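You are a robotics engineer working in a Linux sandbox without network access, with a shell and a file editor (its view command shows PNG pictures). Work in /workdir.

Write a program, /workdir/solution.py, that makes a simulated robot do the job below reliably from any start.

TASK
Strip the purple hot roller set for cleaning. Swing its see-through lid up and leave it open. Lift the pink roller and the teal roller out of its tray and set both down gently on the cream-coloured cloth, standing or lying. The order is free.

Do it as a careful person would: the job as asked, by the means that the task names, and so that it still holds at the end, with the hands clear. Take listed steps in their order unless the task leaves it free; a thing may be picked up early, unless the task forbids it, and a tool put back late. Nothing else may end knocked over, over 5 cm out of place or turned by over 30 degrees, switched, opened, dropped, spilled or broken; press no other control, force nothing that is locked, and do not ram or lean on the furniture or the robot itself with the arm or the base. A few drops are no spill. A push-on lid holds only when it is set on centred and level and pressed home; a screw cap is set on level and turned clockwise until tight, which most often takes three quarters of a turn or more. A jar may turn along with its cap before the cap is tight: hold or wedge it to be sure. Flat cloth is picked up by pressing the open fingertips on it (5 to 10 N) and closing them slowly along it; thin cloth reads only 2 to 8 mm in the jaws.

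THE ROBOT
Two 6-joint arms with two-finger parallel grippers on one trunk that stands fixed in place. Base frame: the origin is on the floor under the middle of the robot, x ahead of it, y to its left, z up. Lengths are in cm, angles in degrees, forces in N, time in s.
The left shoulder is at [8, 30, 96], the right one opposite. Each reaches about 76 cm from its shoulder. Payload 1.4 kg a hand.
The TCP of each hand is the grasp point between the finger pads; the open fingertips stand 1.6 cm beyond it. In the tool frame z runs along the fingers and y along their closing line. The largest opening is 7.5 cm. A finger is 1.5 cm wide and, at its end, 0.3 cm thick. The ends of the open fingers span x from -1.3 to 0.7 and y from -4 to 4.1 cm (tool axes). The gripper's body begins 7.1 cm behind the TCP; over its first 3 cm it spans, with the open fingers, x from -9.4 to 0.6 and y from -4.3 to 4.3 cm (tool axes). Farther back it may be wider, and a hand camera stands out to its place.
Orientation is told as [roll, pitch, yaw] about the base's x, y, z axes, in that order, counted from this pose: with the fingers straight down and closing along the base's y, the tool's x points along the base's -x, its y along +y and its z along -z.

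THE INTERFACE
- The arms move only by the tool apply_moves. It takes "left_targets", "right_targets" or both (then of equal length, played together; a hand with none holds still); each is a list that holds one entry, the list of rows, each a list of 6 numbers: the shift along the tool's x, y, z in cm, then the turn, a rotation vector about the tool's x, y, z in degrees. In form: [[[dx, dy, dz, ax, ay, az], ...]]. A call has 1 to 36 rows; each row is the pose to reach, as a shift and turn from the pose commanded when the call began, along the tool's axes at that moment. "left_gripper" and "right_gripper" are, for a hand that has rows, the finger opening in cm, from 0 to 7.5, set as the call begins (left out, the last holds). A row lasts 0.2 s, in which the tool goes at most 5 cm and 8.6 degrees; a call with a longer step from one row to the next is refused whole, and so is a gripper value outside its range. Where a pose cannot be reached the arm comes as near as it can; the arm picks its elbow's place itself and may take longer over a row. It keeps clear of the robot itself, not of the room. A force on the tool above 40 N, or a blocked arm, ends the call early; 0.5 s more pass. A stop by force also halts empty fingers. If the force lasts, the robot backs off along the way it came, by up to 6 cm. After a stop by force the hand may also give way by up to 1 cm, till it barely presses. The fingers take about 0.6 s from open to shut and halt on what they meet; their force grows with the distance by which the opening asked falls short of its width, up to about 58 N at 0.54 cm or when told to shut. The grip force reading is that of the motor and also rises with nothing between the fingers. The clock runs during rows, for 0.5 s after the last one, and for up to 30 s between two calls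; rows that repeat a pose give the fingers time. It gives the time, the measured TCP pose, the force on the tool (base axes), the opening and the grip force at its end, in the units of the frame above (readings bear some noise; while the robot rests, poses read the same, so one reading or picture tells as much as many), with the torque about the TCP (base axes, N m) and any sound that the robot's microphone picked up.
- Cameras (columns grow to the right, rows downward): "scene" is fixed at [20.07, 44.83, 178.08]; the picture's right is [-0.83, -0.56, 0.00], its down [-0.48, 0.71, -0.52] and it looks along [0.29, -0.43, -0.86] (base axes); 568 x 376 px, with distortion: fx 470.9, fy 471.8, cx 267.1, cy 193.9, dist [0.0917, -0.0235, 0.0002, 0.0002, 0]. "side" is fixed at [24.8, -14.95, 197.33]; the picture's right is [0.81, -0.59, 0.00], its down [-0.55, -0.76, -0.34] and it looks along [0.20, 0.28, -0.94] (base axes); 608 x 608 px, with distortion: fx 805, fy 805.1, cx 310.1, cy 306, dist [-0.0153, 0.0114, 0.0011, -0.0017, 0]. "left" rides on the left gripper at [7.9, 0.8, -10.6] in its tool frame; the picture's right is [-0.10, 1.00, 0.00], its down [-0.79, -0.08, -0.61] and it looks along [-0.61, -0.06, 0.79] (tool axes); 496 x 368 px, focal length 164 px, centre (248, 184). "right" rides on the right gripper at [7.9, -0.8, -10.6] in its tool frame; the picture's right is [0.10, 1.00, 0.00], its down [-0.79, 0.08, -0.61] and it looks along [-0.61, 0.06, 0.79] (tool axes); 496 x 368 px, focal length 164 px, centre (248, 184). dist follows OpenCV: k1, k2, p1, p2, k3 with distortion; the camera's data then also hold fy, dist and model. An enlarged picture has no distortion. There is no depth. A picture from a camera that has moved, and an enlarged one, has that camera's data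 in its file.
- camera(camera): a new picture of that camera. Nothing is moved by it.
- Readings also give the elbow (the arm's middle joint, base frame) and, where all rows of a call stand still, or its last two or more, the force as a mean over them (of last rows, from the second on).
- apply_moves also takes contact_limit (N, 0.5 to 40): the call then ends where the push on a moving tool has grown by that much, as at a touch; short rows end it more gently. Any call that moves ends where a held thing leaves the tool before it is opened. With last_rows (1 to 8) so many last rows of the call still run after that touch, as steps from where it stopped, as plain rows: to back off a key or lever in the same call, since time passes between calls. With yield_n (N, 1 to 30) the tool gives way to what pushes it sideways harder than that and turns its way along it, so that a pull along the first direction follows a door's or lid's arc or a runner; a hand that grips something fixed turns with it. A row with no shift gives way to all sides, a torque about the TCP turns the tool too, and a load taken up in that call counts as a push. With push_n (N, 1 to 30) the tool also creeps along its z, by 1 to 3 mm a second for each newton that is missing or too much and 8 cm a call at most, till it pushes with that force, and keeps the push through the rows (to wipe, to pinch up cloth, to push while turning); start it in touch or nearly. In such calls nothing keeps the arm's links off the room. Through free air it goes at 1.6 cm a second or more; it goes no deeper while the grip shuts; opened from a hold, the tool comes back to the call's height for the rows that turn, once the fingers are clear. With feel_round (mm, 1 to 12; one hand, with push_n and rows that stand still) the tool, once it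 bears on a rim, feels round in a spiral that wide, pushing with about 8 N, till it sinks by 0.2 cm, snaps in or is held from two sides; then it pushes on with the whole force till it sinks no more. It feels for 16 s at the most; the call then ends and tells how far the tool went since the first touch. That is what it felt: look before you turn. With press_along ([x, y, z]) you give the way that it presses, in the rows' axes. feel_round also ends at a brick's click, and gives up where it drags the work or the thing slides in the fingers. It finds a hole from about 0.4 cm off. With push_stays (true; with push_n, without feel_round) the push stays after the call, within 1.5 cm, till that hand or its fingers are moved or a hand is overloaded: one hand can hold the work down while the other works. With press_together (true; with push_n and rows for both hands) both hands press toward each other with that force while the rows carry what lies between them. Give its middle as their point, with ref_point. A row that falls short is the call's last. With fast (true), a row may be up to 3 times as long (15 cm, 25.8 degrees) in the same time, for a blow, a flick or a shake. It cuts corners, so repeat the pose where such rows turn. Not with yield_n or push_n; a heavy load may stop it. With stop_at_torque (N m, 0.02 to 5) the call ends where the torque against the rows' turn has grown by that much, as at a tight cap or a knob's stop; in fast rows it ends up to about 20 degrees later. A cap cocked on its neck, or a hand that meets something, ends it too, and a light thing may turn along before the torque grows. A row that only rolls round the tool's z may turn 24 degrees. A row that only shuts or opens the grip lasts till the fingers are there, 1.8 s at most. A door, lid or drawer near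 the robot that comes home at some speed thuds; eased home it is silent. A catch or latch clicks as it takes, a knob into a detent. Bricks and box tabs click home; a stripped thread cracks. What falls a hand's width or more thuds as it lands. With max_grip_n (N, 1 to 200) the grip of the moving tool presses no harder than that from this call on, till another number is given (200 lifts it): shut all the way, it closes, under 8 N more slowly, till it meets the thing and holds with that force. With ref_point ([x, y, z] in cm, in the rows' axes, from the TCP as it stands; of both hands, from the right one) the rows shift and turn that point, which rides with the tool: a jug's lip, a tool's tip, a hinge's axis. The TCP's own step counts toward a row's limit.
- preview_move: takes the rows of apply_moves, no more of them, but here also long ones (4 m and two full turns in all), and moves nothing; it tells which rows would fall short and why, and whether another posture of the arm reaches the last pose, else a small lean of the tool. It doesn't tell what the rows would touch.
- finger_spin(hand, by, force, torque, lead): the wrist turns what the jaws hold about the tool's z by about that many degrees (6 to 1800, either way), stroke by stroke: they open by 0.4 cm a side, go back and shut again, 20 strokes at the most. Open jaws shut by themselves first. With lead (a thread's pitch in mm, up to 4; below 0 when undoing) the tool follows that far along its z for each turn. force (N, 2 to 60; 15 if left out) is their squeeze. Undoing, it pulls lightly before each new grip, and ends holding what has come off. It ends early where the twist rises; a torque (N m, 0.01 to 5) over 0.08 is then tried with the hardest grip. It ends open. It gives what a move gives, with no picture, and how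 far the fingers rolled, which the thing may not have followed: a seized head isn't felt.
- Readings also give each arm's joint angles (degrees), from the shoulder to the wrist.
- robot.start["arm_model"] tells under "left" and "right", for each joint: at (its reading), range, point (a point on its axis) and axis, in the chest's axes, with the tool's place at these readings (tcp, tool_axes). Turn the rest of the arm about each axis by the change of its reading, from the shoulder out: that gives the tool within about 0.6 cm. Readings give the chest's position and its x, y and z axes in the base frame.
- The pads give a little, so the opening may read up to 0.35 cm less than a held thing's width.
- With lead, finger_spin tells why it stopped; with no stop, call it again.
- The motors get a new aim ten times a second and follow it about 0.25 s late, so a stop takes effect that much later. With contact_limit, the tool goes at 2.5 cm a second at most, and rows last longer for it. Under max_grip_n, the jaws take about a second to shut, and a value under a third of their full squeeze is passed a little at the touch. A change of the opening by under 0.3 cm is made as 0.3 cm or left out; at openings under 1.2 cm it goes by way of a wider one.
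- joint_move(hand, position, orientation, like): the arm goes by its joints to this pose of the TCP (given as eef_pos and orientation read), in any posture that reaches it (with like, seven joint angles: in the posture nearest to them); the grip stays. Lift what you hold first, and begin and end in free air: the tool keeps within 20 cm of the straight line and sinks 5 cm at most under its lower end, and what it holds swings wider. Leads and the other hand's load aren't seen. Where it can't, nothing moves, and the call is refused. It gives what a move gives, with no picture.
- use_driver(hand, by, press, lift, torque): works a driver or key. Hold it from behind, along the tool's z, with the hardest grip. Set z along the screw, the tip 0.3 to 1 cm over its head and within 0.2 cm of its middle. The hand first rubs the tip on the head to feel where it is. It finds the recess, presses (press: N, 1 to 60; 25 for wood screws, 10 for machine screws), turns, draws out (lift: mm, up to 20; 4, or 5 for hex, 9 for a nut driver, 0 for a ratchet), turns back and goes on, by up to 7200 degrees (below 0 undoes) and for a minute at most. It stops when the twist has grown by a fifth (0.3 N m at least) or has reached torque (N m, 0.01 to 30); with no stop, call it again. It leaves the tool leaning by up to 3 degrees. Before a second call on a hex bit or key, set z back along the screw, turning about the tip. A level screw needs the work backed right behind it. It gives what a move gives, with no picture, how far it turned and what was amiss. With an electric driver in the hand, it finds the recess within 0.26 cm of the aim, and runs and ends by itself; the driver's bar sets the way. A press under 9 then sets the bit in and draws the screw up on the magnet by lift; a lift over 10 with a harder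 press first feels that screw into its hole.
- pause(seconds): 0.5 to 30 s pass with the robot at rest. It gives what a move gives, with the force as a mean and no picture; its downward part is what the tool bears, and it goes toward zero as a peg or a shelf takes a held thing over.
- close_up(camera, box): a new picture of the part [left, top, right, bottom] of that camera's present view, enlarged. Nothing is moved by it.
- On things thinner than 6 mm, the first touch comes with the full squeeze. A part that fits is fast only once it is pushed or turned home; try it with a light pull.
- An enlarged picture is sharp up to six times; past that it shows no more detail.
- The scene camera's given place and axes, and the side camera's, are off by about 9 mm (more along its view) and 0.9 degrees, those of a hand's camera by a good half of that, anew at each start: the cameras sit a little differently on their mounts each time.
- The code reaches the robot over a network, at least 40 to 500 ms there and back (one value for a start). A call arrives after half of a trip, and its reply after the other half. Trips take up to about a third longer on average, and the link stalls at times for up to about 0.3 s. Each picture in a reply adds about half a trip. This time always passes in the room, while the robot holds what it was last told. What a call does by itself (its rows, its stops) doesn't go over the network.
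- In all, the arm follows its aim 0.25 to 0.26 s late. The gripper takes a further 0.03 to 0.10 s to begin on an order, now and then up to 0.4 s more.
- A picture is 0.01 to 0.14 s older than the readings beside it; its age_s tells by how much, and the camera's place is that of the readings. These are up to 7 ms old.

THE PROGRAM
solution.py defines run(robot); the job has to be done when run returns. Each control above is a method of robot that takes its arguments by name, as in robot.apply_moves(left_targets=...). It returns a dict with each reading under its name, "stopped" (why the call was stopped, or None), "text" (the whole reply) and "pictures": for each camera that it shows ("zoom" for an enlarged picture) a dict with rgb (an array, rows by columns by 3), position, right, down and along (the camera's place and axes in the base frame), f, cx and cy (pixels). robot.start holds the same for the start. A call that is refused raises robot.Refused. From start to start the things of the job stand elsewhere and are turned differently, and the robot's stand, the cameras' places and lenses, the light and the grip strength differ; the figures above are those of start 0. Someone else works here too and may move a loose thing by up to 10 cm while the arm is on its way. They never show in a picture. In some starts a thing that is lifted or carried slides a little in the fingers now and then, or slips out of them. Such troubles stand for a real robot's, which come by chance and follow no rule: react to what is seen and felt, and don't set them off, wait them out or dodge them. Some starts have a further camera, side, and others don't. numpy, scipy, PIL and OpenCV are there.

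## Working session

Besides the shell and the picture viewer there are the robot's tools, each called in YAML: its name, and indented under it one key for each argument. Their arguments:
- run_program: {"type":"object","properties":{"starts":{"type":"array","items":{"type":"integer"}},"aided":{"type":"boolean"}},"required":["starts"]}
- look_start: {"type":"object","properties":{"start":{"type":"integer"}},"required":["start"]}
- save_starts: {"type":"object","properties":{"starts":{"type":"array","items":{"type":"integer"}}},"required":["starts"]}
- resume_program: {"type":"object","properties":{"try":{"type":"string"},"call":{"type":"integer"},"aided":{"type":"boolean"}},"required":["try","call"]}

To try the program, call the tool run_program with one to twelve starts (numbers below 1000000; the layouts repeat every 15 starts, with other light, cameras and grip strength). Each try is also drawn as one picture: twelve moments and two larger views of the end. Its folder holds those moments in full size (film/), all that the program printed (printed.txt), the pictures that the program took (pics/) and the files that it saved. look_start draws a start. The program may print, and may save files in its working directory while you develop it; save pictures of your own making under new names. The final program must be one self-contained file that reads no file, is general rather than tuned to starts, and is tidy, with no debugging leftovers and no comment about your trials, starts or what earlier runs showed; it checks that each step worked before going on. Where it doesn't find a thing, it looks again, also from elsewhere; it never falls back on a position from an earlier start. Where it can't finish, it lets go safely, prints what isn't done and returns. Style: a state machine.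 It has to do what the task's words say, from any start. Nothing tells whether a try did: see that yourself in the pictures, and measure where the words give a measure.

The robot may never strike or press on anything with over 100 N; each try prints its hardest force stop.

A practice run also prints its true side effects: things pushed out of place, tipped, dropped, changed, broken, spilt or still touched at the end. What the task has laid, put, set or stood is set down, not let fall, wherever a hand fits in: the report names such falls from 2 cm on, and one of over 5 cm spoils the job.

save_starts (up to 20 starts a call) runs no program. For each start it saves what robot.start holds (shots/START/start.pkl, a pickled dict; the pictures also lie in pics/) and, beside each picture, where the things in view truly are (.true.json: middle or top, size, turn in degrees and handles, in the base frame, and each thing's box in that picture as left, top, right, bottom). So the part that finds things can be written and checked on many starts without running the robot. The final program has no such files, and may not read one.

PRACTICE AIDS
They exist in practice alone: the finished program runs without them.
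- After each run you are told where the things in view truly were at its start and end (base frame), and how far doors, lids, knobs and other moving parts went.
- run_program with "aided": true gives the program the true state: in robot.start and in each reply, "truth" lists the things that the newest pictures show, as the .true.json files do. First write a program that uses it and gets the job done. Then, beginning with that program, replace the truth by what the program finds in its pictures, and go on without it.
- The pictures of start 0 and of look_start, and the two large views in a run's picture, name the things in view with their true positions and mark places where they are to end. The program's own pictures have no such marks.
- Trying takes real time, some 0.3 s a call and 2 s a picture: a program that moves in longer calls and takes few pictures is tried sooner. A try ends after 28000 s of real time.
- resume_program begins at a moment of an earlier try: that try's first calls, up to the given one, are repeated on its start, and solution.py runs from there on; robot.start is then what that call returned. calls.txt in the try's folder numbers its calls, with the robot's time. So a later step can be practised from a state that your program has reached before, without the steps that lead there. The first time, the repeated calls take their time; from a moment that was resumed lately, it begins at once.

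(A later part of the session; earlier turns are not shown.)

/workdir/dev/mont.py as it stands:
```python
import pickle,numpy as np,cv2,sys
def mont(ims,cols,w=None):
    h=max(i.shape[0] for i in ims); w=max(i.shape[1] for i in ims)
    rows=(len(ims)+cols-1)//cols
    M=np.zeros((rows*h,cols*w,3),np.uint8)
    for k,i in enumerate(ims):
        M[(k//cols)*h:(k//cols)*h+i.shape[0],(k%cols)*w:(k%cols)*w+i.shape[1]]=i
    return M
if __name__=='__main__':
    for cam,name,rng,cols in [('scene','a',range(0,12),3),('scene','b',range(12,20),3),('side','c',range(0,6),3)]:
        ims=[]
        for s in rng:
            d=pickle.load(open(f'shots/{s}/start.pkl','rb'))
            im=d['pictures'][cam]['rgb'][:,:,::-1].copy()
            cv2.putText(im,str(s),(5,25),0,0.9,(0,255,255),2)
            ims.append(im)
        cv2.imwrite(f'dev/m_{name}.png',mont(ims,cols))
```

View /workdir/dev/v.png

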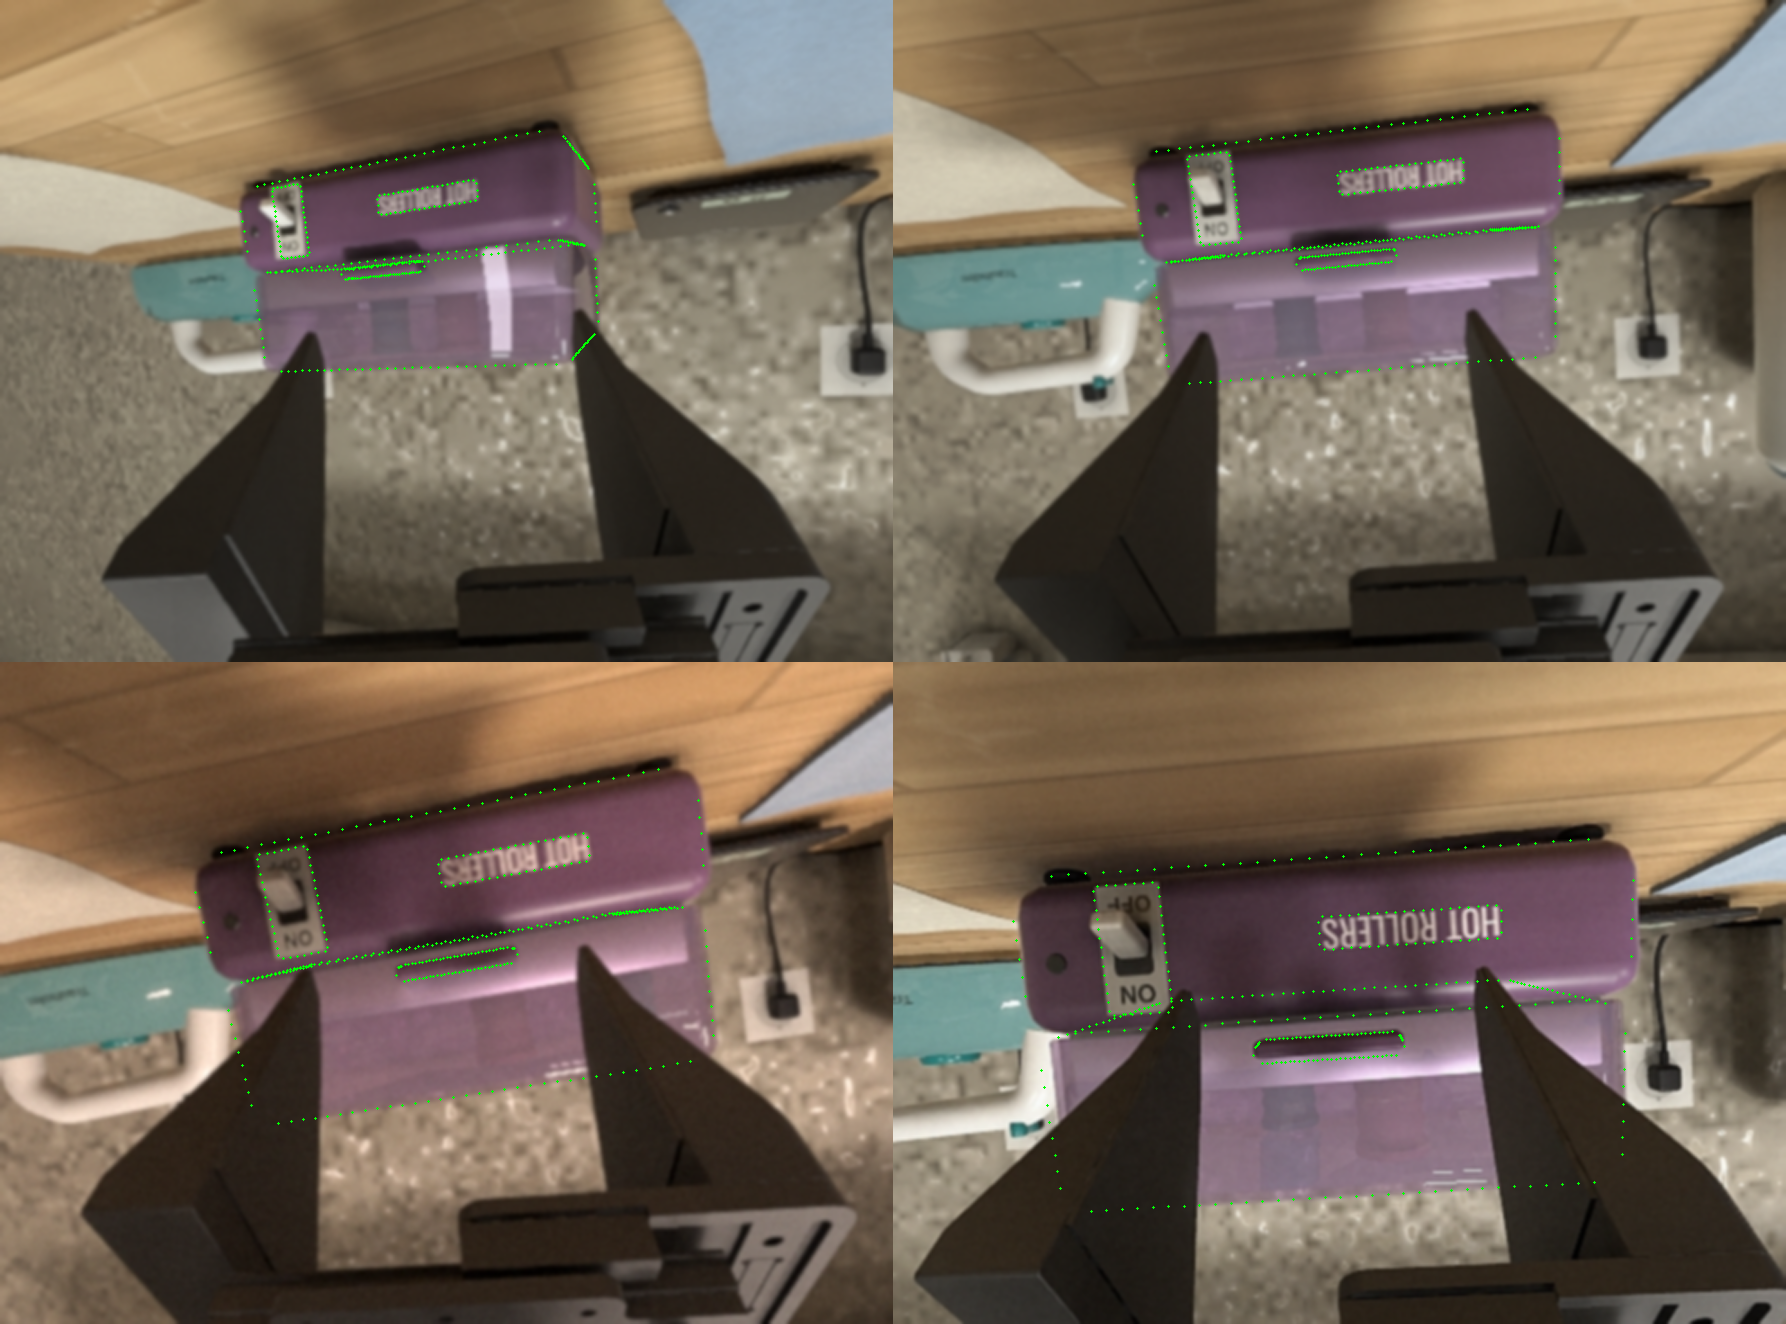

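```bash
cd /workdir; ls; ls src dev runs; cat src/a_geom.py src/b_view.py
```

```text
dev
pics
runs
shots
solution.py
src
start0
dev:
common.py
fits.pkl
lib0.py
m_a.png
m_b.png
m_c.png
mm.py
mont.py
summ.py
t1.py
t2.py
t3.py
t4.py
t5.py
v.png

runs:
002_start0
003_start0
004_start0
005_start0
005_start4
006_start1
006_start10
006_start12
006_start14
006_start3
006_start5
006_start6
006_start7
006_start8
006_start9

src:
a_geom.py
b_view.py
c_case.py
import itertools

import cv2
import numpy as np
from scipy.spatial.transform import Rotation

UP = np.array([0.0, 0.0, 1.0])


# ---------------------------------------------------------------- geometry

def unit(v):
    v = np.asarray(v, float)
    return v / (np.linalg.norm(v, axis=-1, keepdims=True) + 1e-12)


def turn(rotvec_deg):
    return cv2.Rodrigues(np.radians(np.asarray(rotvec_deg, float)))[0]


def rotvec(matrix):
    return Rotation.from_matrix(matrix).as_rotvec(degrees=True)


def tool_axes(roll, pitch, yaw):
    return Rotation.from_euler("xyz", [roll, pitch, yaw], degrees=True).as_matrix() @ np.diag([-1.0, 1.0, -1.0])


def heading(v):
    return float(np.degrees(np.arctan2(v[1], v[0])))


def box_points(lo, hi, radius=0.0):
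    """Points whose convex hull is a box with rounded edges."""
    signs = np.array(list(itertools.product((-1, 1), repeat=3)), float)
    lo, hi = np.array(lo, float), np.array(hi, float)
    core = (lo + hi) / 2 + signs * ((hi - lo) / 2 - radius)
    if not radius:
        return core
    ways = unit([w for w in itertools.product((0, 1), repeat=3) if any(w)])
    return (core[:, None] + radius * signs[:, None] * ways).reshape(-1, 3)


def box_distance(points, lo, hi):
    """Signed distance of points from an axis-aligned box."""
    d = np.maximum(np.array(lo) - points, points - np.array(hi))
    return np.linalg.norm(np.maximum(d, 0), axis=-1) + np.minimum(d.max(-1), 0)


class Pose:
    """A rigid placement: axes R (as columns) and origin p."""

    def __init__(self, p=(0, 0, 0), R=np.eye(3)):
        self.p, self.R = np.array(p, float), np.array(R, float)

    def __matmul__(self, other):
        return Pose(self.at(other.p), self.R @ other.R)

    def at(self, points):
        return np.asarray(points, float) @ self.R.T + self.p

    def local(self, points):
        return (np.asarray(points, float) - self.p) @ self.R

    def inverse(self):
        return Pose(-self.R.T @ self.p, self.R.T)

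    def shifted(self, shift):
        return Pose(self.p + shift, self.R)

    def nudged(self, x, about=(0, 0, 0)):
        """Shifted by x[:3] and turned by x[3:6] about a local point, both in the outer axes."""
        R = turn(x[3:6]) @ self.R
        return Pose(self.at(about) + x[:3] - R @ np.asarray(about, float), R)

    def toward(self, other, share):
        return Pose(self.p + share * (other.p - self.p), self.R @ turn(share * rotvec(self.R.T @ other.R)))


def climb(score, start, steps, rounds=4):
    """Pattern search for a maximum; the steps are halved in each round."""
    x, steps = np.array(start, float), np.array(steps, float)
    best = score(x)
    for _ in range(rounds):
        for _ in range(25):
            origin = x
            for i, sign in itertools.product(np.flatnonzero(steps), (1, -1)):
                trial = x.copy()
                trial[i] += sign * steps[i]
                value = score(trial)
                if value > best:
                    x, best = trial, value
            if x is origin:
                break
            value = score(2 * x - origin)
            if value > best:
                x, best = 2 * x - origin, value
        steps /= 2
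    return x, best


# ---------------------------------------------------------------- pictures

class View:
    """A picture with its camera, its colour maps and the part that the robot hides."""

    def __init__(self, picture):
        u, _, vt = np.linalg.svd(np.column_stack([picture["right"], picture["down"], picture["along"]]))
        self.pose = Pose(picture["position"], u @ vt)
        self.focal = np.array([picture["f"], picture.get("fy", picture["f"])], float)
        self.centre = np.array([picture["cx"], picture["cy"]], float) - 0.5
        self.dist = np.array(picture["dist"], float) if picture.get("dist") is not None else np.zeros(5)
        self.rgb = cv2.GaussianBlur(np.asarray(picture["rgb"], np.float32), (0, 0), 0.9)
        self.shape = self.rgb.shape[:2]
        r, g, b = np.moveaxis(self.rgb, -1, 0)
        self.light = (r + g + b) / 3
        self.warmth = (r - b) / (r + g + b + 30)
        self.magenta = (r + b - 2 * g) / (r + g + b + 30)
        self.magenta -= np.clip(np.percentile(self.magenta, 25) + 0.005, -0.04, 0.025)
        self.hidden = np.zeros(self.shape, bool)

    def project(self, points):
        c = self.pose.local(points)
        xy = np.clip(c[..., :2] / np.maximum(c[..., 2:], 0.3), -20, 20)
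        if self.dist.any():
            k1, k2, p1, p2, k3 = self.dist
            x, y = xy[..., 0], xy[..., 1]
            r2 = np.minimum(x * x + y * y, 1.0)
            k = 1 + r2 * (k1 + r2 * (k2 + r2 * k3))
            xy = np.stack([x * k + 2 * p1 * x * y + p2 * (r2 + 2 * x * x),
                           y * k + 2 * p2 * x * y + p1 * (r2 + 2 * y * y)], -1)
        return xy * self.focal + self.centre

    def rays(self, pixels):
        xy = (np.asarray(pixels, float).reshape(-1, 2) - self.centre) / self.focal
        if self.dist.any():
            xy = cv2.undistortPoints(xy[:, None], np.eye(3), self.dist)[:, 0]
        return unit(np.c_[xy, np.ones(len(xy))] @ self.pose.R.T).reshape(np.shape(pixels)[:-1] + (3,))

    def at_height(self, pixels, z):
        rays = self.rays(pixels)
        return self.pose.p + rays * (z - self.pose.p[2]) / np.minimum(rays[..., 2:], -1e-3)

    def pixels_per_cm(self, point):
        return self.focal[0] / max(self.pose.local(point)[2], 1.0)

    def sample(self, image, pixels, outside=0.0):
        uv = np.asarray(pixels, np.float32)
        flat = uv.reshape(-1, uv.shape[-2], 2)
        values = cv2.remap(image.astype(np.float32), flat[..., 0], flat[..., 1], cv2.INTER_LINEAR,
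                           borderMode=cv2.BORDER_CONSTANT, borderValue=outside)
        return values.reshape(uv.shape[:-1])

    def silhouette(self, solids, shrink=1):
        """Mask of convex solids, each given by its points."""
        mask = np.zeros((self.shape[0] // shrink, self.shape[1] // shrink), np.uint8)
        for points in solids:
            points = points[self.pose.local(points)[:, 2] > 1.0]
            if len(points) > 2:
                corners = np.round(((self.project(points) + 0.5) / shrink - 0.5) * 8).astype(np.int32)
                cv2.fillConvexPoly(mask, cv2.convexHull(corners), 1, cv2.LINE_8, 3)
        return mask

    def coverage(self, likeness, shrink):
        """A score of solids: the likeness (-1 to 1) summed over their visible silhouette."""
        size = (self.shape[1] // shrink, self.shape[0] // shrink)
        small = cv2.resize((likeness * ~self.hidden).astype(np.float32)[:size[1] * shrink, :size[0] * shrink],
                           size, interpolation=cv2.INTER_AREA)
        return lambda solids: float((small * self.silhouette(solids, shrink)).sum()) * shrink ** 2


def fit_edges(view, channel, outline, spread, reaches, contrast, blocked=None):
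    """Fit a model's outline to the edges where channel falls outward.

    outline(x) gives points, outward normals and a mask of those to use; spread is the prior's
    deviation of each parameter. Returns x, its deviation and which points met an edge or could have.
    """
    spread = np.array(spread, float)
    x = np.zeros(len(spread))
    blocked = view.hidden if blocked is None else blocked | view.hidden
    for reach in reaches:
        points, normals, usable = outline(x)
        uv = view.project(points)
        out = unit(view.project(points + 0.05 * normals) - uv)
        offsets = np.arange(-reach - 2.0, reach + 2.1, 0.5)
        lines = uv[:, None] + offsets[:, None] * out[:, None]
        side = out[:, None, ::-1] * [1, -1]
        profile = np.mean([view.sample(channel, lines + k * side) for k in (-1.5, 0, 1.5)], 0)
        clear = view.sample(blocked, lines, 1.0) < 0.01
        clear = clear[:, :-8] & clear[:, 4:-4] & clear[:, 8:]
        fall = (profile[:, 1:-7] - profile[:, 7:-1]) * clear
        offsets = offsets[4:-4]
        peak = np.argmax(fall * np.exp(-0.5 * (offsets / (reach + 1.0)) ** 2), 1)
        near = np.abs(offsets - offsets[peak, None]) <= 1.5
        strength = fall[np.arange(len(peak)), peak]
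        mass = np.maximum(fall - 0.6 * strength[:, None], 0) * near + 1e-9
        gap = (mass * offsets).sum(1) / mass.sum(1)
        usable = usable & clear[:, len(offsets) // 2]
        trust = usable * np.clip(strength / contrast - 0.4, 0, 1)
        slope = np.column_stack([((view.project(outline(x + 0.01 * s)[0]) - uv) * out).sum(1) / 0.01
                                 for s in np.diag(spread)])
        step = np.zeros(len(x))
        for width in (reach, reach / 2, max(reach / 4, 1.0), max(reach / 4, 1.0)):
            weight = trust / (1 + ((gap - slope @ step) / width) ** 2) ** 2 / 2
            normal = slope.T @ (slope * weight[:, None]) + np.eye(len(x))
            step = np.linalg.solve(normal, slope.T @ (gap * weight) - x / spread)
        x = x + step * spread
    met = (trust > 0.3) & (np.abs(gap - slope @ step) < 2.0)
    return x, np.sqrt(np.diag(np.linalg.inv(normal))) * spread, met, usable


def blobs(mask, least):
    """Pixel coordinates of each connected part of a mask, largest first."""
    count, labels, stats, _ = cv2.connectedComponentsWithStats(mask.astype(np.uint8))
    order = sorted(range(1, count), key=lambda i: -stats[i, cv2.CC_STAT_AREA])
    return [np.argwhere(labels == i)[:, ::-1] for i in order if stats[i, cv2.CC_STAT_AREA] >= least]
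```

```bash
cd /workdir; cat src/c_case.py; cat dev/common.py; cat dev/t5.py
```

```text
# ---------------------------------------------------------------- the roller set

# Its own frame: origin on the counter under its middle, x toward the hinge, z up.
BODY = ((-7.0, -11.0, 0.4), (7.0, 11.0, 6.1), 1.2)
LID = ((-6.8, -10.8, 6.2), (6.7, 10.8, 13.1), 0.8)
TAB = ((-8.3, -2.5, 6.6), (-6.8, 2.5, 7.2), 0.2)
TRAY = ((-6.2, -10.2, 6.1), (6.2, 10.2, 8.5))
SWITCH = ((-8.8, -7.6, 1.0), (-7.0, -5.4, 5.4))
PLATE = ((-7.6, 1.0), (-5.4, 5.4))
LETTERING = ((-0.1, 2.5), (6.1, 3.6))
HINGE = np.array([6.7, 0.0, 6.2])
LID_STOP = 95.0


def box_edges(lo, hi, radius, spacing=0.6):
    """Samples along the edges of a rounded box: axis point, direction, the two faces' normals, radius."""
    lo, hi, rows = np.array(lo) + radius, np.array(hi) - radius, []
    for i, j, k in ((0, 1, 2), (1, 2, 0), (2, 0, 1)):
        count = max(1, int((hi[i] - lo[i]) / spacing))
        for t, sj, sk in itertools.product((np.arange(count) + 0.5) / count, (-1, 1), (-1, 1)):
            point = np.where([(axis == j and sj > 0) or (axis == k and sk > 0) for axis in range(3)], hi, lo)
            point[i] += t * (hi[i] - lo[i])
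            rows.append(np.r_[point, np.eye(3)[i], sj * np.eye(3)[j], sk * np.eye(3)[k], radius])
    return np.array(rows)


def mark_edges(lo, hi, spacing=0.3):
    """Samples round a pale rectangle on the set's front, with normals that point into it."""
    rows = []
    for i in (0, 1):
        count = int((hi[i] - lo[i]) / spacing)
        for t, (level, sign) in itertools.product((np.arange(count) + 0.5) / count, ((lo, 1), (hi, -1))):
            point = np.r_[BODY[0][0], level]
            point[1 + i] = lo[i] + t * (hi[i] - lo[i])
            rows.append(np.r_[point, np.eye(3)[1 + i], np.tile(sign * np.eye(3)[2 - i], 2), 0.0])
    return np.array(rows)


def edge_outline(edges, pose, eye):
    """Where these edges form the outline for an eye: points, outward normals and a mask."""
    point, way, a, b = edges[:, :12].reshape(-1, 4, 3).transpose(1, 0, 2)
    normal = unit(np.cross(way, point - pose.local(eye)))
    normal *= np.sign((normal * (a + b)).sum(1))[:, None]
    shown = np.minimum((normal * a).sum(1), (normal * b).sum(1)) >= 0
    return pose.at(point + edges[:, 12:] * normal), normal @ pose.R.T, shown


class Case:
    """The roller set: where it stands and how far its lid is open."""

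    body_points, lid_points, tray_points = box_points(*BODY), box_points(*LID), box_points(*TRAY)
    body_edges, lid_edges, tab_edges = box_edges(*BODY), box_edges(*LID), box_edges(*TAB, 0.15)
    front_edges = np.vstack([mark_edges(*PLATE), mark_edges(*LETTERING)])

    def __init__(self, pose, angle):
        self.pose, self.angle = pose, float(angle)
        swing = turn([0, angle, 0])
        self.lid = pose @ Pose(HINGE - swing @ HINGE, swing)

    @property
    def yaw(self):
        return heading(self.pose.R[:, 1]) - 90

    def nudged(self, x):
        return Case(self.pose.nudged(x, (-4, 0, 5)), self.angle + x[6])

    def solids(self):
        return [self.pose.at(self.body_points), self.lid.at(self.lid_points)]

    def outline(self, eye):
        parts = [edge_outline(self.body_edges, self.pose, eye), edge_outline(self.lid_edges, self.lid, eye),
                 edge_outline(self.tab_edges, self.lid, eye), edge_outline(self.front_edges, self.pose, eye)]
        return [np.concatenate(column) for column in zip(*parts)]

    def distance(self, points):
        """Distance of points from the set; the open tray is hollow."""
        here, at_lid = self.pose.local(points), self.lid.local(points)
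        walls = np.maximum(box_distance(here, *TRAY), -0.2 - box_distance(here[..., :2], TRAY[0][:2], TRAY[1][:2]))
        return np.min([box_distance(here, *BODY[:2]), box_distance(here, *SWITCH), walls,
                       box_distance(at_lid, *LID[:2]), box_distance(at_lid, *TAB[:2])], 0)


def purple(view):
    return np.clip((view.magenta - 0.055) / 0.03, -1, 1)


def refine_case(view, case, spread):
    """Fit the set's edges; returns the set, the deviations and the share of edges that were met."""
    eye, scale = view.pose.p, view.pixels_per_cm(case.pose.at((-4, 0, 5)))
    body, lid = np.cumsum([len(Case.body_edges), len(Case.lid_edges)])
    part = np.searchsorted([body, lid, lid + len(Case.tab_edges)], np.arange(len(case.outline(eye)[0])), "right")
    facing = unit(case.pose.local(eye) - (-7, 0, 3))[0] < -0.5 and scale > 6
    over_body = view.silhouette(case.solids()[:1])

    def outline(x):
        points, normals, shown = case.nudged(x).outline(eye)
        beyond = view.project(points + 0.4 * normals)[None]
        shown &= np.choose(part, [True, view.sample(over_body, beyond)[0] < 0.5, facing, facing])
        return points, normals, shown

    reaches = [max(3.0, np.round(scale * cm)) for cm in (0.7, 0.5, 0.3, 0.2, 0.2)]
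    x, deviation, met, usable = fit_edges(view, view.magenta, outline, spread, reaches, 0.04)
    return case.nudged(x), deviation, met.sum() / max(usable.sum(), 60)


def find_case(view, guess, steps, spread):
    """Slide a guess of the set onto the purple in the picture, then fit its edges."""
    likeness = purple(view)
    patches = blobs((likeness > 0) & ~view.hidden, 150)
    if not patches:
        return None
    seen = np.vstack([patch for patch in patches if len(patch) > 0.1 * len(patches[0])])
    middle = np.mean([solid.mean(0) for solid in guess.solids()], 0)
    shift = view.pose.p + view.rays(seen.mean(0)) * np.linalg.norm(middle - view.pose.p) - middle
    cover = view.coverage(likeness, 2)

    def score(x):
        return cover(guess.nudged(x).solids()) / len(seen) - 0.002 * np.sum((x / spread) ** 2)

    x, _ = max((climb(score, np.r_[s, 0, 0, 0, 0], steps) for s in (0 * shift, shift)), key=lambda found: found[1])
    case, deviation, share = refine_case(view, guess.nudged(x), spread)
    return (case, deviation, share) if cover(case.solids()) > 0.6 * len(seen) else None


import glob,pickle,sys,time
import numpy as np
np.set_printoptions(precision=2,suppress=True,linewidth=220)
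sys.path.insert(0,'/workdir/dev')
from mont import mont
exec(''.join(open(f).read() for f in sorted(glob.glob('/workdir/src/*.py'))),globals())
def read_pose(r,h='left'): return Pose(r[h+'_eef_pos'],tool_axes(*r[h+'_orientation']))
def true_case(log):
    for t,k,r in log:
        for x in r.get('truth',[]):
            if x['name']=='hot roller lid': return Case(Pose(np.array(x['pivot'])-HINGE),0)
def draw(view,pts,col,im=None,sc=1):
    if im is None: im=cv2.resize(np.clip(view.rgb[:,:,::-1],0,255).astype(np.uint8),None,fx=sc,fy=sc,interpolation=cv2.INTER_CUBIC)
    for u,v in (view.project(pts)+0.5)*sc-0.5:
        if abs(u)<5000 and abs(v)<5000: cv2.circle(im,(int(round(u)),int(round(v))),1,col,-1)
    return im
from common import *
def fingers(w):
    out=[]
    for s in (-1,1):
        out.append(np.array([(x,s*(w/2+d),z) for z,x0,t in ((1.9,-1.1,.6),(-3.4,-5.2,2.4),(-6.4,-9.8,3.2)) for x in (x0,1.0) for d in (-.35,t)]))
    return out
ims=[];data=[]
for s in (1,3,5,6,7,8,9,10,12,14):
    log=pickle.load(open(f'runs/006_start{s}/log.pkl','rb'))
    st=log[0][2]; mount=read_pose(st).inverse()@View(st['pictures']['left']).pose
    tc=true_case(log)
    for t,k,r in log:
        if 'left_width' in r: w=r['left_width']
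        if t.startswith('tab') and t.endswith('close_up'):
            v=View(r['pictures']['zoom']); tool=v.pose@mount.inverse()
            v.hidden=(v.light<75)&(v.magenta<0.05)&(cv2.dilate(v.silhouette([tool.at(f) for f in fingers(w)]),np.ones((21,21)))>0)
            v.hidden=cv2.dilate(v.hidden.astype(np.uint8),np.ones((5,5)))>0
            t0=time.time()
            f=find_case(v,tc,[1,1,1,3,3,3,0],np.array([3,3,3,5,5,5,0.3]))
            if f is None: print(s,t,None); continue
            c,dev,share=f
            true_tool=tc.pose@c.pose.inverse()@tool
            print(s,t[:6],'dp',true_tool.p-tool.p,'dR(tool)',np.round(rotvec(tool.R.T@true_tool.R),1),'dev',dev[:6],'%.2f %.1fs'%(share,time.time()-t0))
            data.append((r['pictures']['zoom'],v.hidden,c.pose.p,c.pose.R))
            if (s,t[:4]) in((1,'tab1'),(8,'tab3'),(7,'tab6')):
                P,N,ok=c.outline(v.pose.p); ims.append(draw(v,P[ok],(0,255,0),sc=1.8))
pickle.dump(data,open('dev/fits.pkl','wb'))
cv2.imwrite('dev/v.png',mont(ims,2))
```

```bash
cd /workdir; cat dev/lib0.py; cat solution.py | sed -n '1,400p' | tail -n 120
```

```text
import numpy as np, cv2, pickle
from scipy.spatial.transform import Rotation as Rot
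R0=np.diag([-1.,1.,-1.])
def rpy(o): return Rot.from_euler('xyz',o,degrees=True).as_matrix()@R0
def to_rpy(R): return Rot.from_matrix(R@R0).as_euler('xyz',degrees=True)
def project(c,P):
    P=np.atleast_2d(P)-c['position']
    x=P@c['right'];y=P@c['down'];z=P@c['along']
    x=x/z;y=y/z
    if 'dist' in c and c['dist'] is not None:
        k1,k2,p1,p2,k3=c['dist']; r2=x*x+y*y; k=1+k1*r2+k2*r2**2+k3*r2**3
        x,y=x*k+2*p1*x*y+p2*(r2+2*x*x), y*k+p1*(r2+2*y*y)+2*p2*x*y
    return np.c_[c['cx']+c['f']*x,c['cy']+c.get('fy',c['f'])*y]
class Bot:
    def __init__(s,robot,hand='left'):
        s.r=robot; s.last=robot.start; s.h=hand; s.n=0; s.log=[]
    def pose(s):
        return np.array(s.last[s.h+'_eef_pos']),rpy(s.last[s.h+'_orientation'])
    def show(s,tag=''):
        l=s.last;h=s.h
        print(tag,'t',l['time_s'],l[h+'_eef_pos'],l[h+'_orientation'],'F',l[h+'_wrist_force'],'w',l[h+'_width'],l[h+'_finger_force'],'q',l[h+'_joint angles'],l['stopped'])
    def path(s,poses,grip=None,step=3.,rstep=7.,hold=0,**kw):
        p0,R0_=s.pose(); rows=[]; pp,RR=p0,R0_
        for p,R in poses:
            p=np.array(p,float)
            rv=Rot.from_matrix(RR.T@R).as_rotvec()
            n=int(max(1,np.ceil(np.linalg.norm(p-pp)/step),np.ceil(np.degrees(np.linalg.norm(rv))/rstep)))
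            for i in range(1,n+1):
                q=pp+(p-pp)*i/n; Q=RR@Rot.from_rotvec(rv*i/n).as_matrix()
                rows.append([float(v) for v in np.r_[R0_.T@(q-p0),np.degrees(Rot.from_matrix(R0_.T@Q).as_rotvec())]])
            pp,RR=p,R
        rows+= [rows[-1]]*hold
        a={s.h+'_targets':[rows]}
        if grip is not None: a[s.h+'_gripper']=grip
        s.last=s.r.apply_moves(**a,**kw)
        return s.last
    def go(s,p,o,**kw):
        r=s.path([(p,rpy(o))],**kw); s.show('go %s %s ->'%(np.round(p,1),np.round(o,1))); return r
    def zoom(s,cam,P,half):
        c=s.r.camera(camera=cam)['pictures'][cam]
        u,v=project(c,np.array(P,float))[0]
        H,W=c['rgb'].shape[:2]
        box=[int(max(0,u-half)),int(max(0,v-half)),int(min(W,u+half)),int(min(H,v+half))]
        return s.r.close_up(camera=cam,box=box)
class Kin:
    def __init__(s,start,hand):
        m=start['arm_model'][hand]; s.ix=[i for i,a in enumerate(m['axis']) if np.linalg.norm(a)>0.5]
        s.at=np.array(m['at'])[s.ix]; s.rng=np.array(m['range'])[s.ix]
        s.pt=np.array(m['point'])[s.ix]+np.array(start['chest position']); s.ax=np.array(m['axis'])[s.ix]
        s.ax/=np.linalg.norm(s.ax,axis=1)[:,None]
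        s.tcp=np.array(m['tcp'])+np.array(start['chest position']); s.R=np.array(m['tool_axes']).T
    def fk(s,q,full=False):
        R=np.eye(3);t=np.zeros(3);pts=[];axs=[]
        for a,p,d in zip(s.ax,s.pt,np.radians(q-s.at)):
            pts.append(R@p+t);axs.append(R@a)
            Q=cv2.Rodrigues(a*d)[0]; t=t+R@(p-Q@p); R=R@Q
        if full: return R@s.tcp+t,R@s.R,np.array(pts),np.array(axs)
        return R@s.tcp+t,R@s.R
    def ik(s,p,R,q0=None,margin=0):
        q=np.array(s.at if q0 is None else q0,float)
        for it in range(80):
            pp,RR,pts,axs=s.fk(q,True)
            e=np.r_[p-pp,20*cv2.Rodrigues(R@RR.T)[0].ravel()]
            if np.linalg.norm(e)<0.02: break
            J=np.r_[np.cross(axs,pp-pts).T,20*axs.T]
            dq=np.degrees(np.linalg.solve(J.T@J+1.0*np.eye(6),J.T@e))
            dq*=min(1,20/np.abs(dq).max())
            q=np.clip(q+dq,s.rng[:,0]+margin,s.rng[:,1]-margin)
        return q,np.linalg.norm(e)
class Rec:
    def __init__(s,robot): s.r=robot; s.start=robot.start; s.Refused=robot.Refused; s.log=[('start',{},robot.start)]; s.tag=''
    def __getattr__(s,n):
        f=getattr(s.r,n)
        def g(**k):
            r=f(**k); s.log.append((s.tag+':'+n,k,r)); return r
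        return g
import numpy as np, cv2, pickle
from scipy.spatial.transform import Rotation as Rot
R0=np.diag([-1.,1.,-1.])
def rpy(o): return Rot.from_euler('xyz',o,degrees=True).as_matrix()@R0
def to_rpy(R): return Rot.from_matrix(R@R0).as_euler('xyz',degrees=True)
def project(c,P):
    P=np.atleast_2d(P)-c['position']
    x=P@c['right'];y=P@c['down'];z=P@c['along']
    x=x/z;y=y/z
    if 'dist' in c and c['dist'] is not None:
        k1,k2,p1,p2,k3=c['dist']; r2=x*x+y*y; k=1+k1*r2+k2*r2**2+k3*r2**3
        x,y=x*k+2*p1*x*y+p2*(r2+2*x*x), y*k+p1*(r2+2*y*y)+2*p2*x*y
    return np.c_[c['cx']+c['f']*x,c['cy']+c.get('fy',c['f'])*y]
class Bot:
    def __init__(s,robot,hand='left'):
        s.r=robot; s.last=robot.start; s.h=hand; s.n=0; s.log=[]
    def pose(s):
        return np.array(s.last[s.h+'_eef_pos']),rpy(s.last[s.h+'_orientation'])
    def show(s,tag=''):
        l=s.last;h=s.h
        print(tag,'t',l['time_s'],l[h+'_eef_pos'],l[h+'_orientation'],'F',l[h+'_wrist_force'],'w',l[h+'_width'],l[h+'_finger_force'],'q',l[h+'_joint angles'],l['stopped'])
    def path(s,poses,grip=None,step=3.,rstep=7.,hold=0,**kw):
        p0,R0_=s.pose(); rows=[]; pp,RR=p0,R0_
        for p,R in poses:
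            p=np.array(p,float)
            rv=Rot.from_matrix(RR.T@R).as_rotvec()
            n=int(max(1,np.ceil(np.linalg.norm(p-pp)/step),np.ceil(np.degrees(np.linalg.norm(rv))/rstep)))
            for i in range(1,n+1):
                q=pp+(p-pp)*i/n; Q=RR@Rot.from_rotvec(rv*i/n).as_matrix()
                rows.append([float(v) for v in np.r_[R0_.T@(q-p0),np.degrees(Rot.from_matrix(R0_.T@Q).as_rotvec())]])
            pp,RR=p,R
        rows+= [rows[-1]]*hold
        a={s.h+'_targets':[rows]}
        if grip is not None: a[s.h+'_gripper']=grip
        s.last=s.r.apply_moves(**a,**kw)
        return s.last
    def go(s,p,o,**kw):
        r=s.path([(p,rpy(o))],**kw); s.show('go %s %s ->'%(np.round(p,1),np.round(o,1))); return r
    def zoom(s,cam,P,half):
        c=s.r.camera(camera=cam)['pictures'][cam]
        u,v=project(c,np.array(P,float))[0]
        H,W=c['rgb'].shape[:2]
        box=[int(max(0,u-half)),int(max(0,v-half)),int(min(W,u+half)),int(min(H,v+half))]
        return s.r.close_up(camera=cam,box=box)
class Kin:
    def __init__(s,start,hand):
        m=start['arm_model'][hand]; s.ix=[i for i,a in enumerate(m['axis']) if np.linalg.norm(a)>0.5]
        s.at=np.array(m['at'])[s.ix]; s.rng=np.array(m['range'])[s.ix]
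        s.pt=np.array(m['point'])[s.ix]+np.array(start['chest position']); s.ax=np.array(m['axis'])[s.ix]
        s.ax/=np.linalg.norm(s.ax,axis=1)[:,None]
        s.tcp=np.array(m['tcp'])+np.array(start['chest position']); s.R=np.array(m['tool_axes']).T
    def fk(s,q,full=False):
        R=np.eye(3);t=np.zeros(3);pts=[];axs=[]
        for a,p,d in zip(s.ax,s.pt,np.radians(q-s.at)):
            pts.append(R@p+t);axs.append(R@a)
            Q=cv2.Rodrigues(a*d)[0]; t=t+R@(p-Q@p); R=R@Q
        if full: return R@s.tcp+t,R@s.R,np.array(pts),np.array(axs)
        return R@s.tcp+t,R@s.R
    def ik(s,p,R,q0=None,margin=0):
        q=np.array(s.at if q0 is None else q0,float)
        for it in range(80):
            pp,RR,pts,axs=s.fk(q,True)
            e=np.r_[p-pp,20*cv2.Rodrigues(R@RR.T)[0].ravel()]
            if np.linalg.norm(e)<0.02: break
            J=np.r_[np.cross(axs,pp-pts).T,20*axs.T]
            dq=np.degrees(np.linalg.solve(J.T@J+1.0*np.eye(6),J.T@e))
            dq*=min(1,20/np.abs(dq).max())
            q=np.clip(q+dq,s.rng[:,0]+margin,s.rng[:,1]-margin)
        return q,np.linalg.norm(e)
class Rec:
    def __init__(s,robot): s.r=robot; s.start=robot.start; s.Refused=robot.Refused; s.log=[('start',{},robot.start)]; s.tag=''
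    def __getattr__(s,n):
        f=getattr(s.r,n)
        def g(**k):
            r=f(**k); s.log.append((s.tag+':'+n,k,r)); return r
        return g
def hand(robot,tag):
    robot.tag=tag; robot.close_up(camera='left',box=[110,70,386,275])
def run(robot):
    robot=Rec(robot)
    try: job(robot)
    finally: pickle.dump(robot.log,open('log.pkl','wb'))
def job(robot):
    b=Bot(robot)
    p,R=b.pose()
    if p[2]<100: b.go([p[0]-2,p[1],103],[0,-10,0])
    b.go([33,36,104],[0,-60,15],hold=2)
    hand(robot,'park')
    for cam in ('scene','side'): T=robot.camera(camera=cam)['truth']
    T+=robot.start['truth']
    L=[t for t in T if t['name']=='hot roller lid'][0]
    H=np.array(L['handles'][0])
    for cam,half in (('scene',110),('side',170)):
        c=robot.start['pictures'][cam]; u,v=project(c,H+[8,0,2])[0]; Hh,W=c['rgb'].shape[:2]
        robot.close_up(camera=cam,box=[int(max(0,u-half)),int(max(0,v-half)),int(min(W,u+half)),int(min(Hh,v+half))])
    for back,up,dy,yaw in ((12,5,9,-20),(11,4,0,0),(6,1,0,0),(3.5,0,0,0)):
        T=H+[-1.2-back,dy,0.4+up]
        b.go(T,[0,-58,yaw],hold=2)
        hand(robot,'tab%d'%back)
    b.go(T,[0,-58,0],grip=5.4,hold=4); hand(robot,'tabg')
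```

```bash
cd /workdir; python3 dev/t5.py | tail -n 16; cat shots/0/pics/*scene*.true.json | head -c 1800
```

```text
9 tabg:c dp [-1.63  0.01 -0.89] dR(tool) [-0.1 -7.2  0.4] dev [0.05 0.02 0.02 0.16 0.45 0.4 ] 0.65 0.1s
10 tab12: dp [-2.1   0.78 -3.2 ] dR(tool) [-2.3 -8.   1.3] dev [0.09 0.06 0.03 0.19 0.23 0.43] 0.81 0.1s
10 tab11: dp [-1.74  0.44 -2.61] dR(tool) [-1.2 -7.9  0.6] dev [0.07 0.02 0.02 0.14 0.18 0.6 ] 0.81 0.1s
10 tab6:c dp [-1.2   0.24 -1.68] dR(tool) [-0.8 -6.2 -0. ] dev [0.07 0.02 0.03 0.18 0.54 0.51] 0.68 0.2s
10 tab3:c dp [-1.05  0.27 -1.37] dR(tool) [-0.8 -5.8  0.1] dev [0.05 0.02 0.02 0.19 0.41 0.42] 0.63 0.1s
10 tabg:c dp [-1.08  0.23 -1.36] dR(tool) [-0.8 -5.9  0.2] dev [0.05 0.02 0.02 0.17 0.43 0.41] 0.63 0.1s
12 tab12: dp [-2.33  0.28  0.26] dR(tool) [-0.6 -7.9  2.1] dev [0.08 0.05 0.04 0.23 0.36 0.36] 0.70 0.1s
12 tab11: dp [-2.78  0.13  0.84] dR(tool) [ 1.8 -4.7 -0.1] dev [0.1  0.04 0.04 0.22 0.47 0.79] 0.63 0.1s
12 tab6:c dp [-1.84 -0.4   0.24] dR(tool) [ 1.4 -8.  -0.6] dev [0.06 0.02 0.02 0.15 0.17 0.51] 0.76 0.1s
12 tab3:c dp [-1.54 -0.37  0.36] dR(tool) [ 1.3 -9.  -0.8] dev [0.05 0.02 0.02 0.17 0.44 0.42] 0.70 0.1s
12 tabg:c dp [-1.58 -0.31  0.43] dR(tool) [ 1.5 -9.  -0.4] dev [0.05 0.02 0.02 0.17 0.45 0.44] 0.68 0.1s
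14 tab12: dp [-1.92 -0.01 -2.26] dR(tool) [-2.4 -4.6  5.1] dev [0.08 0.05 0.03 0.23 0.44 0.43] 0.72 0.1s
14 tab11: dp [-1.46 -0.42 -2.52] dR(tool) [-2.5 -8.1  5. ] dev [0.07 0.02 0.02 0.16 0.19 0.59] 0.82 0.1s
14 tab6:c dp [-0.93 -0.54 -1.5 ] dR(tool) [-2.  -5.9  4.3] dev [0.07 0.02 0.03 0.2  0.57 0.51] 0.68 0.1s
14 tab3:c dp [-0.8  -0.55 -1.18] dR(tool) [-1.9 -5.5  4.6] dev [0.05 0.02 0.02 0.18 0.44 0.46] 0.62 0.1s
14 tabg:c dp [-0.86 -0.44 -1.15] dR(tool) [-1.4 -5.4  5.1] dev [0.05 0.02 0.02 0.18 0.44 0.38] 0.60 0.1s
{"time_s": 0.0, "things": [{"name": "hot roller lid", "centre": [57.9, 11.0, 100.7], "handles": [[50.4, 11.0, 96.9]], "moves": "turns", "axis": [0.0, 1.0, 0.0], "pivot": [64.7, 11.0, 96.2], "now": -0.0, "shut_open": [0.0, 95.0], "box": [139, 131, 256, 245]}, {"name": "hair roller", "centre": [54.6, 10.5, 99.1], "size": [3.2, 3.0, 6.0], "yaw": -91.0, "tilt": 0, "foot_top_z": [96.1, 102.1], "box": [206, 180, 225, 210]}, {"name": "cotton handkerchief", "centre": [48.7, -17.7, 90.1], "corners": [[36.2, -5.0, 90.1], [36.4, -31.0, 90.5], [62.9, -31.5, 90.1], [62.7, -5.5, 90.2]], "top_z": 90.5, "own_corners": [[62.9, -31.5, 90.1], [62.7, -5.5, 90.2], [36.2, -5.0, 90.1], [36.4, -31.0, 90.5]], "lies_open": 1.0, "box": [232, 79, 385, 204]}, {"name": "hair roller", "centre": [59.9, 7.1, 99.1], "size": [3.2, 3.0, 6.0], "yaw": 47.0, "tilt": 0, "foot_top_z": [96.1, 102.1], "box": [194, 156, 214, 186]}, {"name": "blue washcloth", "centre": [51.8, 40.1, 90.3], "corners": [[38.2, 49.8, 90.3], [42.4, 26.2, 90.4], [66.2, 30.2, 90.3], [62.1, 53.7, 90.3]], "top_z": 90.4, "own_corners": [[66.2, 30.2, 90.3], [62.1, 53.7, 90.3], [38.2, 49.8, 90.3], [42.4, 26.2, 90.4]], "lies_open": 1.0, "box": [37, 262, 214, 395]}, {"name": "hot roller set power switch", "centre": [50.1, 4.5, 92.8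], "handles": [[49.6, 4.5, 92.6]], "moves": "turns", "axis": [0.0, 1.0, 0.0], "pivot": [51.0, 4.5, 93.2], "now": -24.0, "shut_open": [-24.0, 24.0], "box": [247, 188, 259, 205]}, {"name": "hot roller set", "centre": [58.0, 11.0, 94.2], "size": [22.0, 14.0, 8.5], "yaw": -90.0, "tilt": 0, "foot_top_z": [90.0, 98.5], "box": [144, 145, 260, 247]}, {"name": "spin dryer power switch", "centre": [60.1, 54.5, 110.6], "handles": [[59.6, 54.5, 110.4]], "moves": "turns", "axis": [0.0, 1.0, 0.0], "pivot": [61.0, 54.5, 111.0], "now
```

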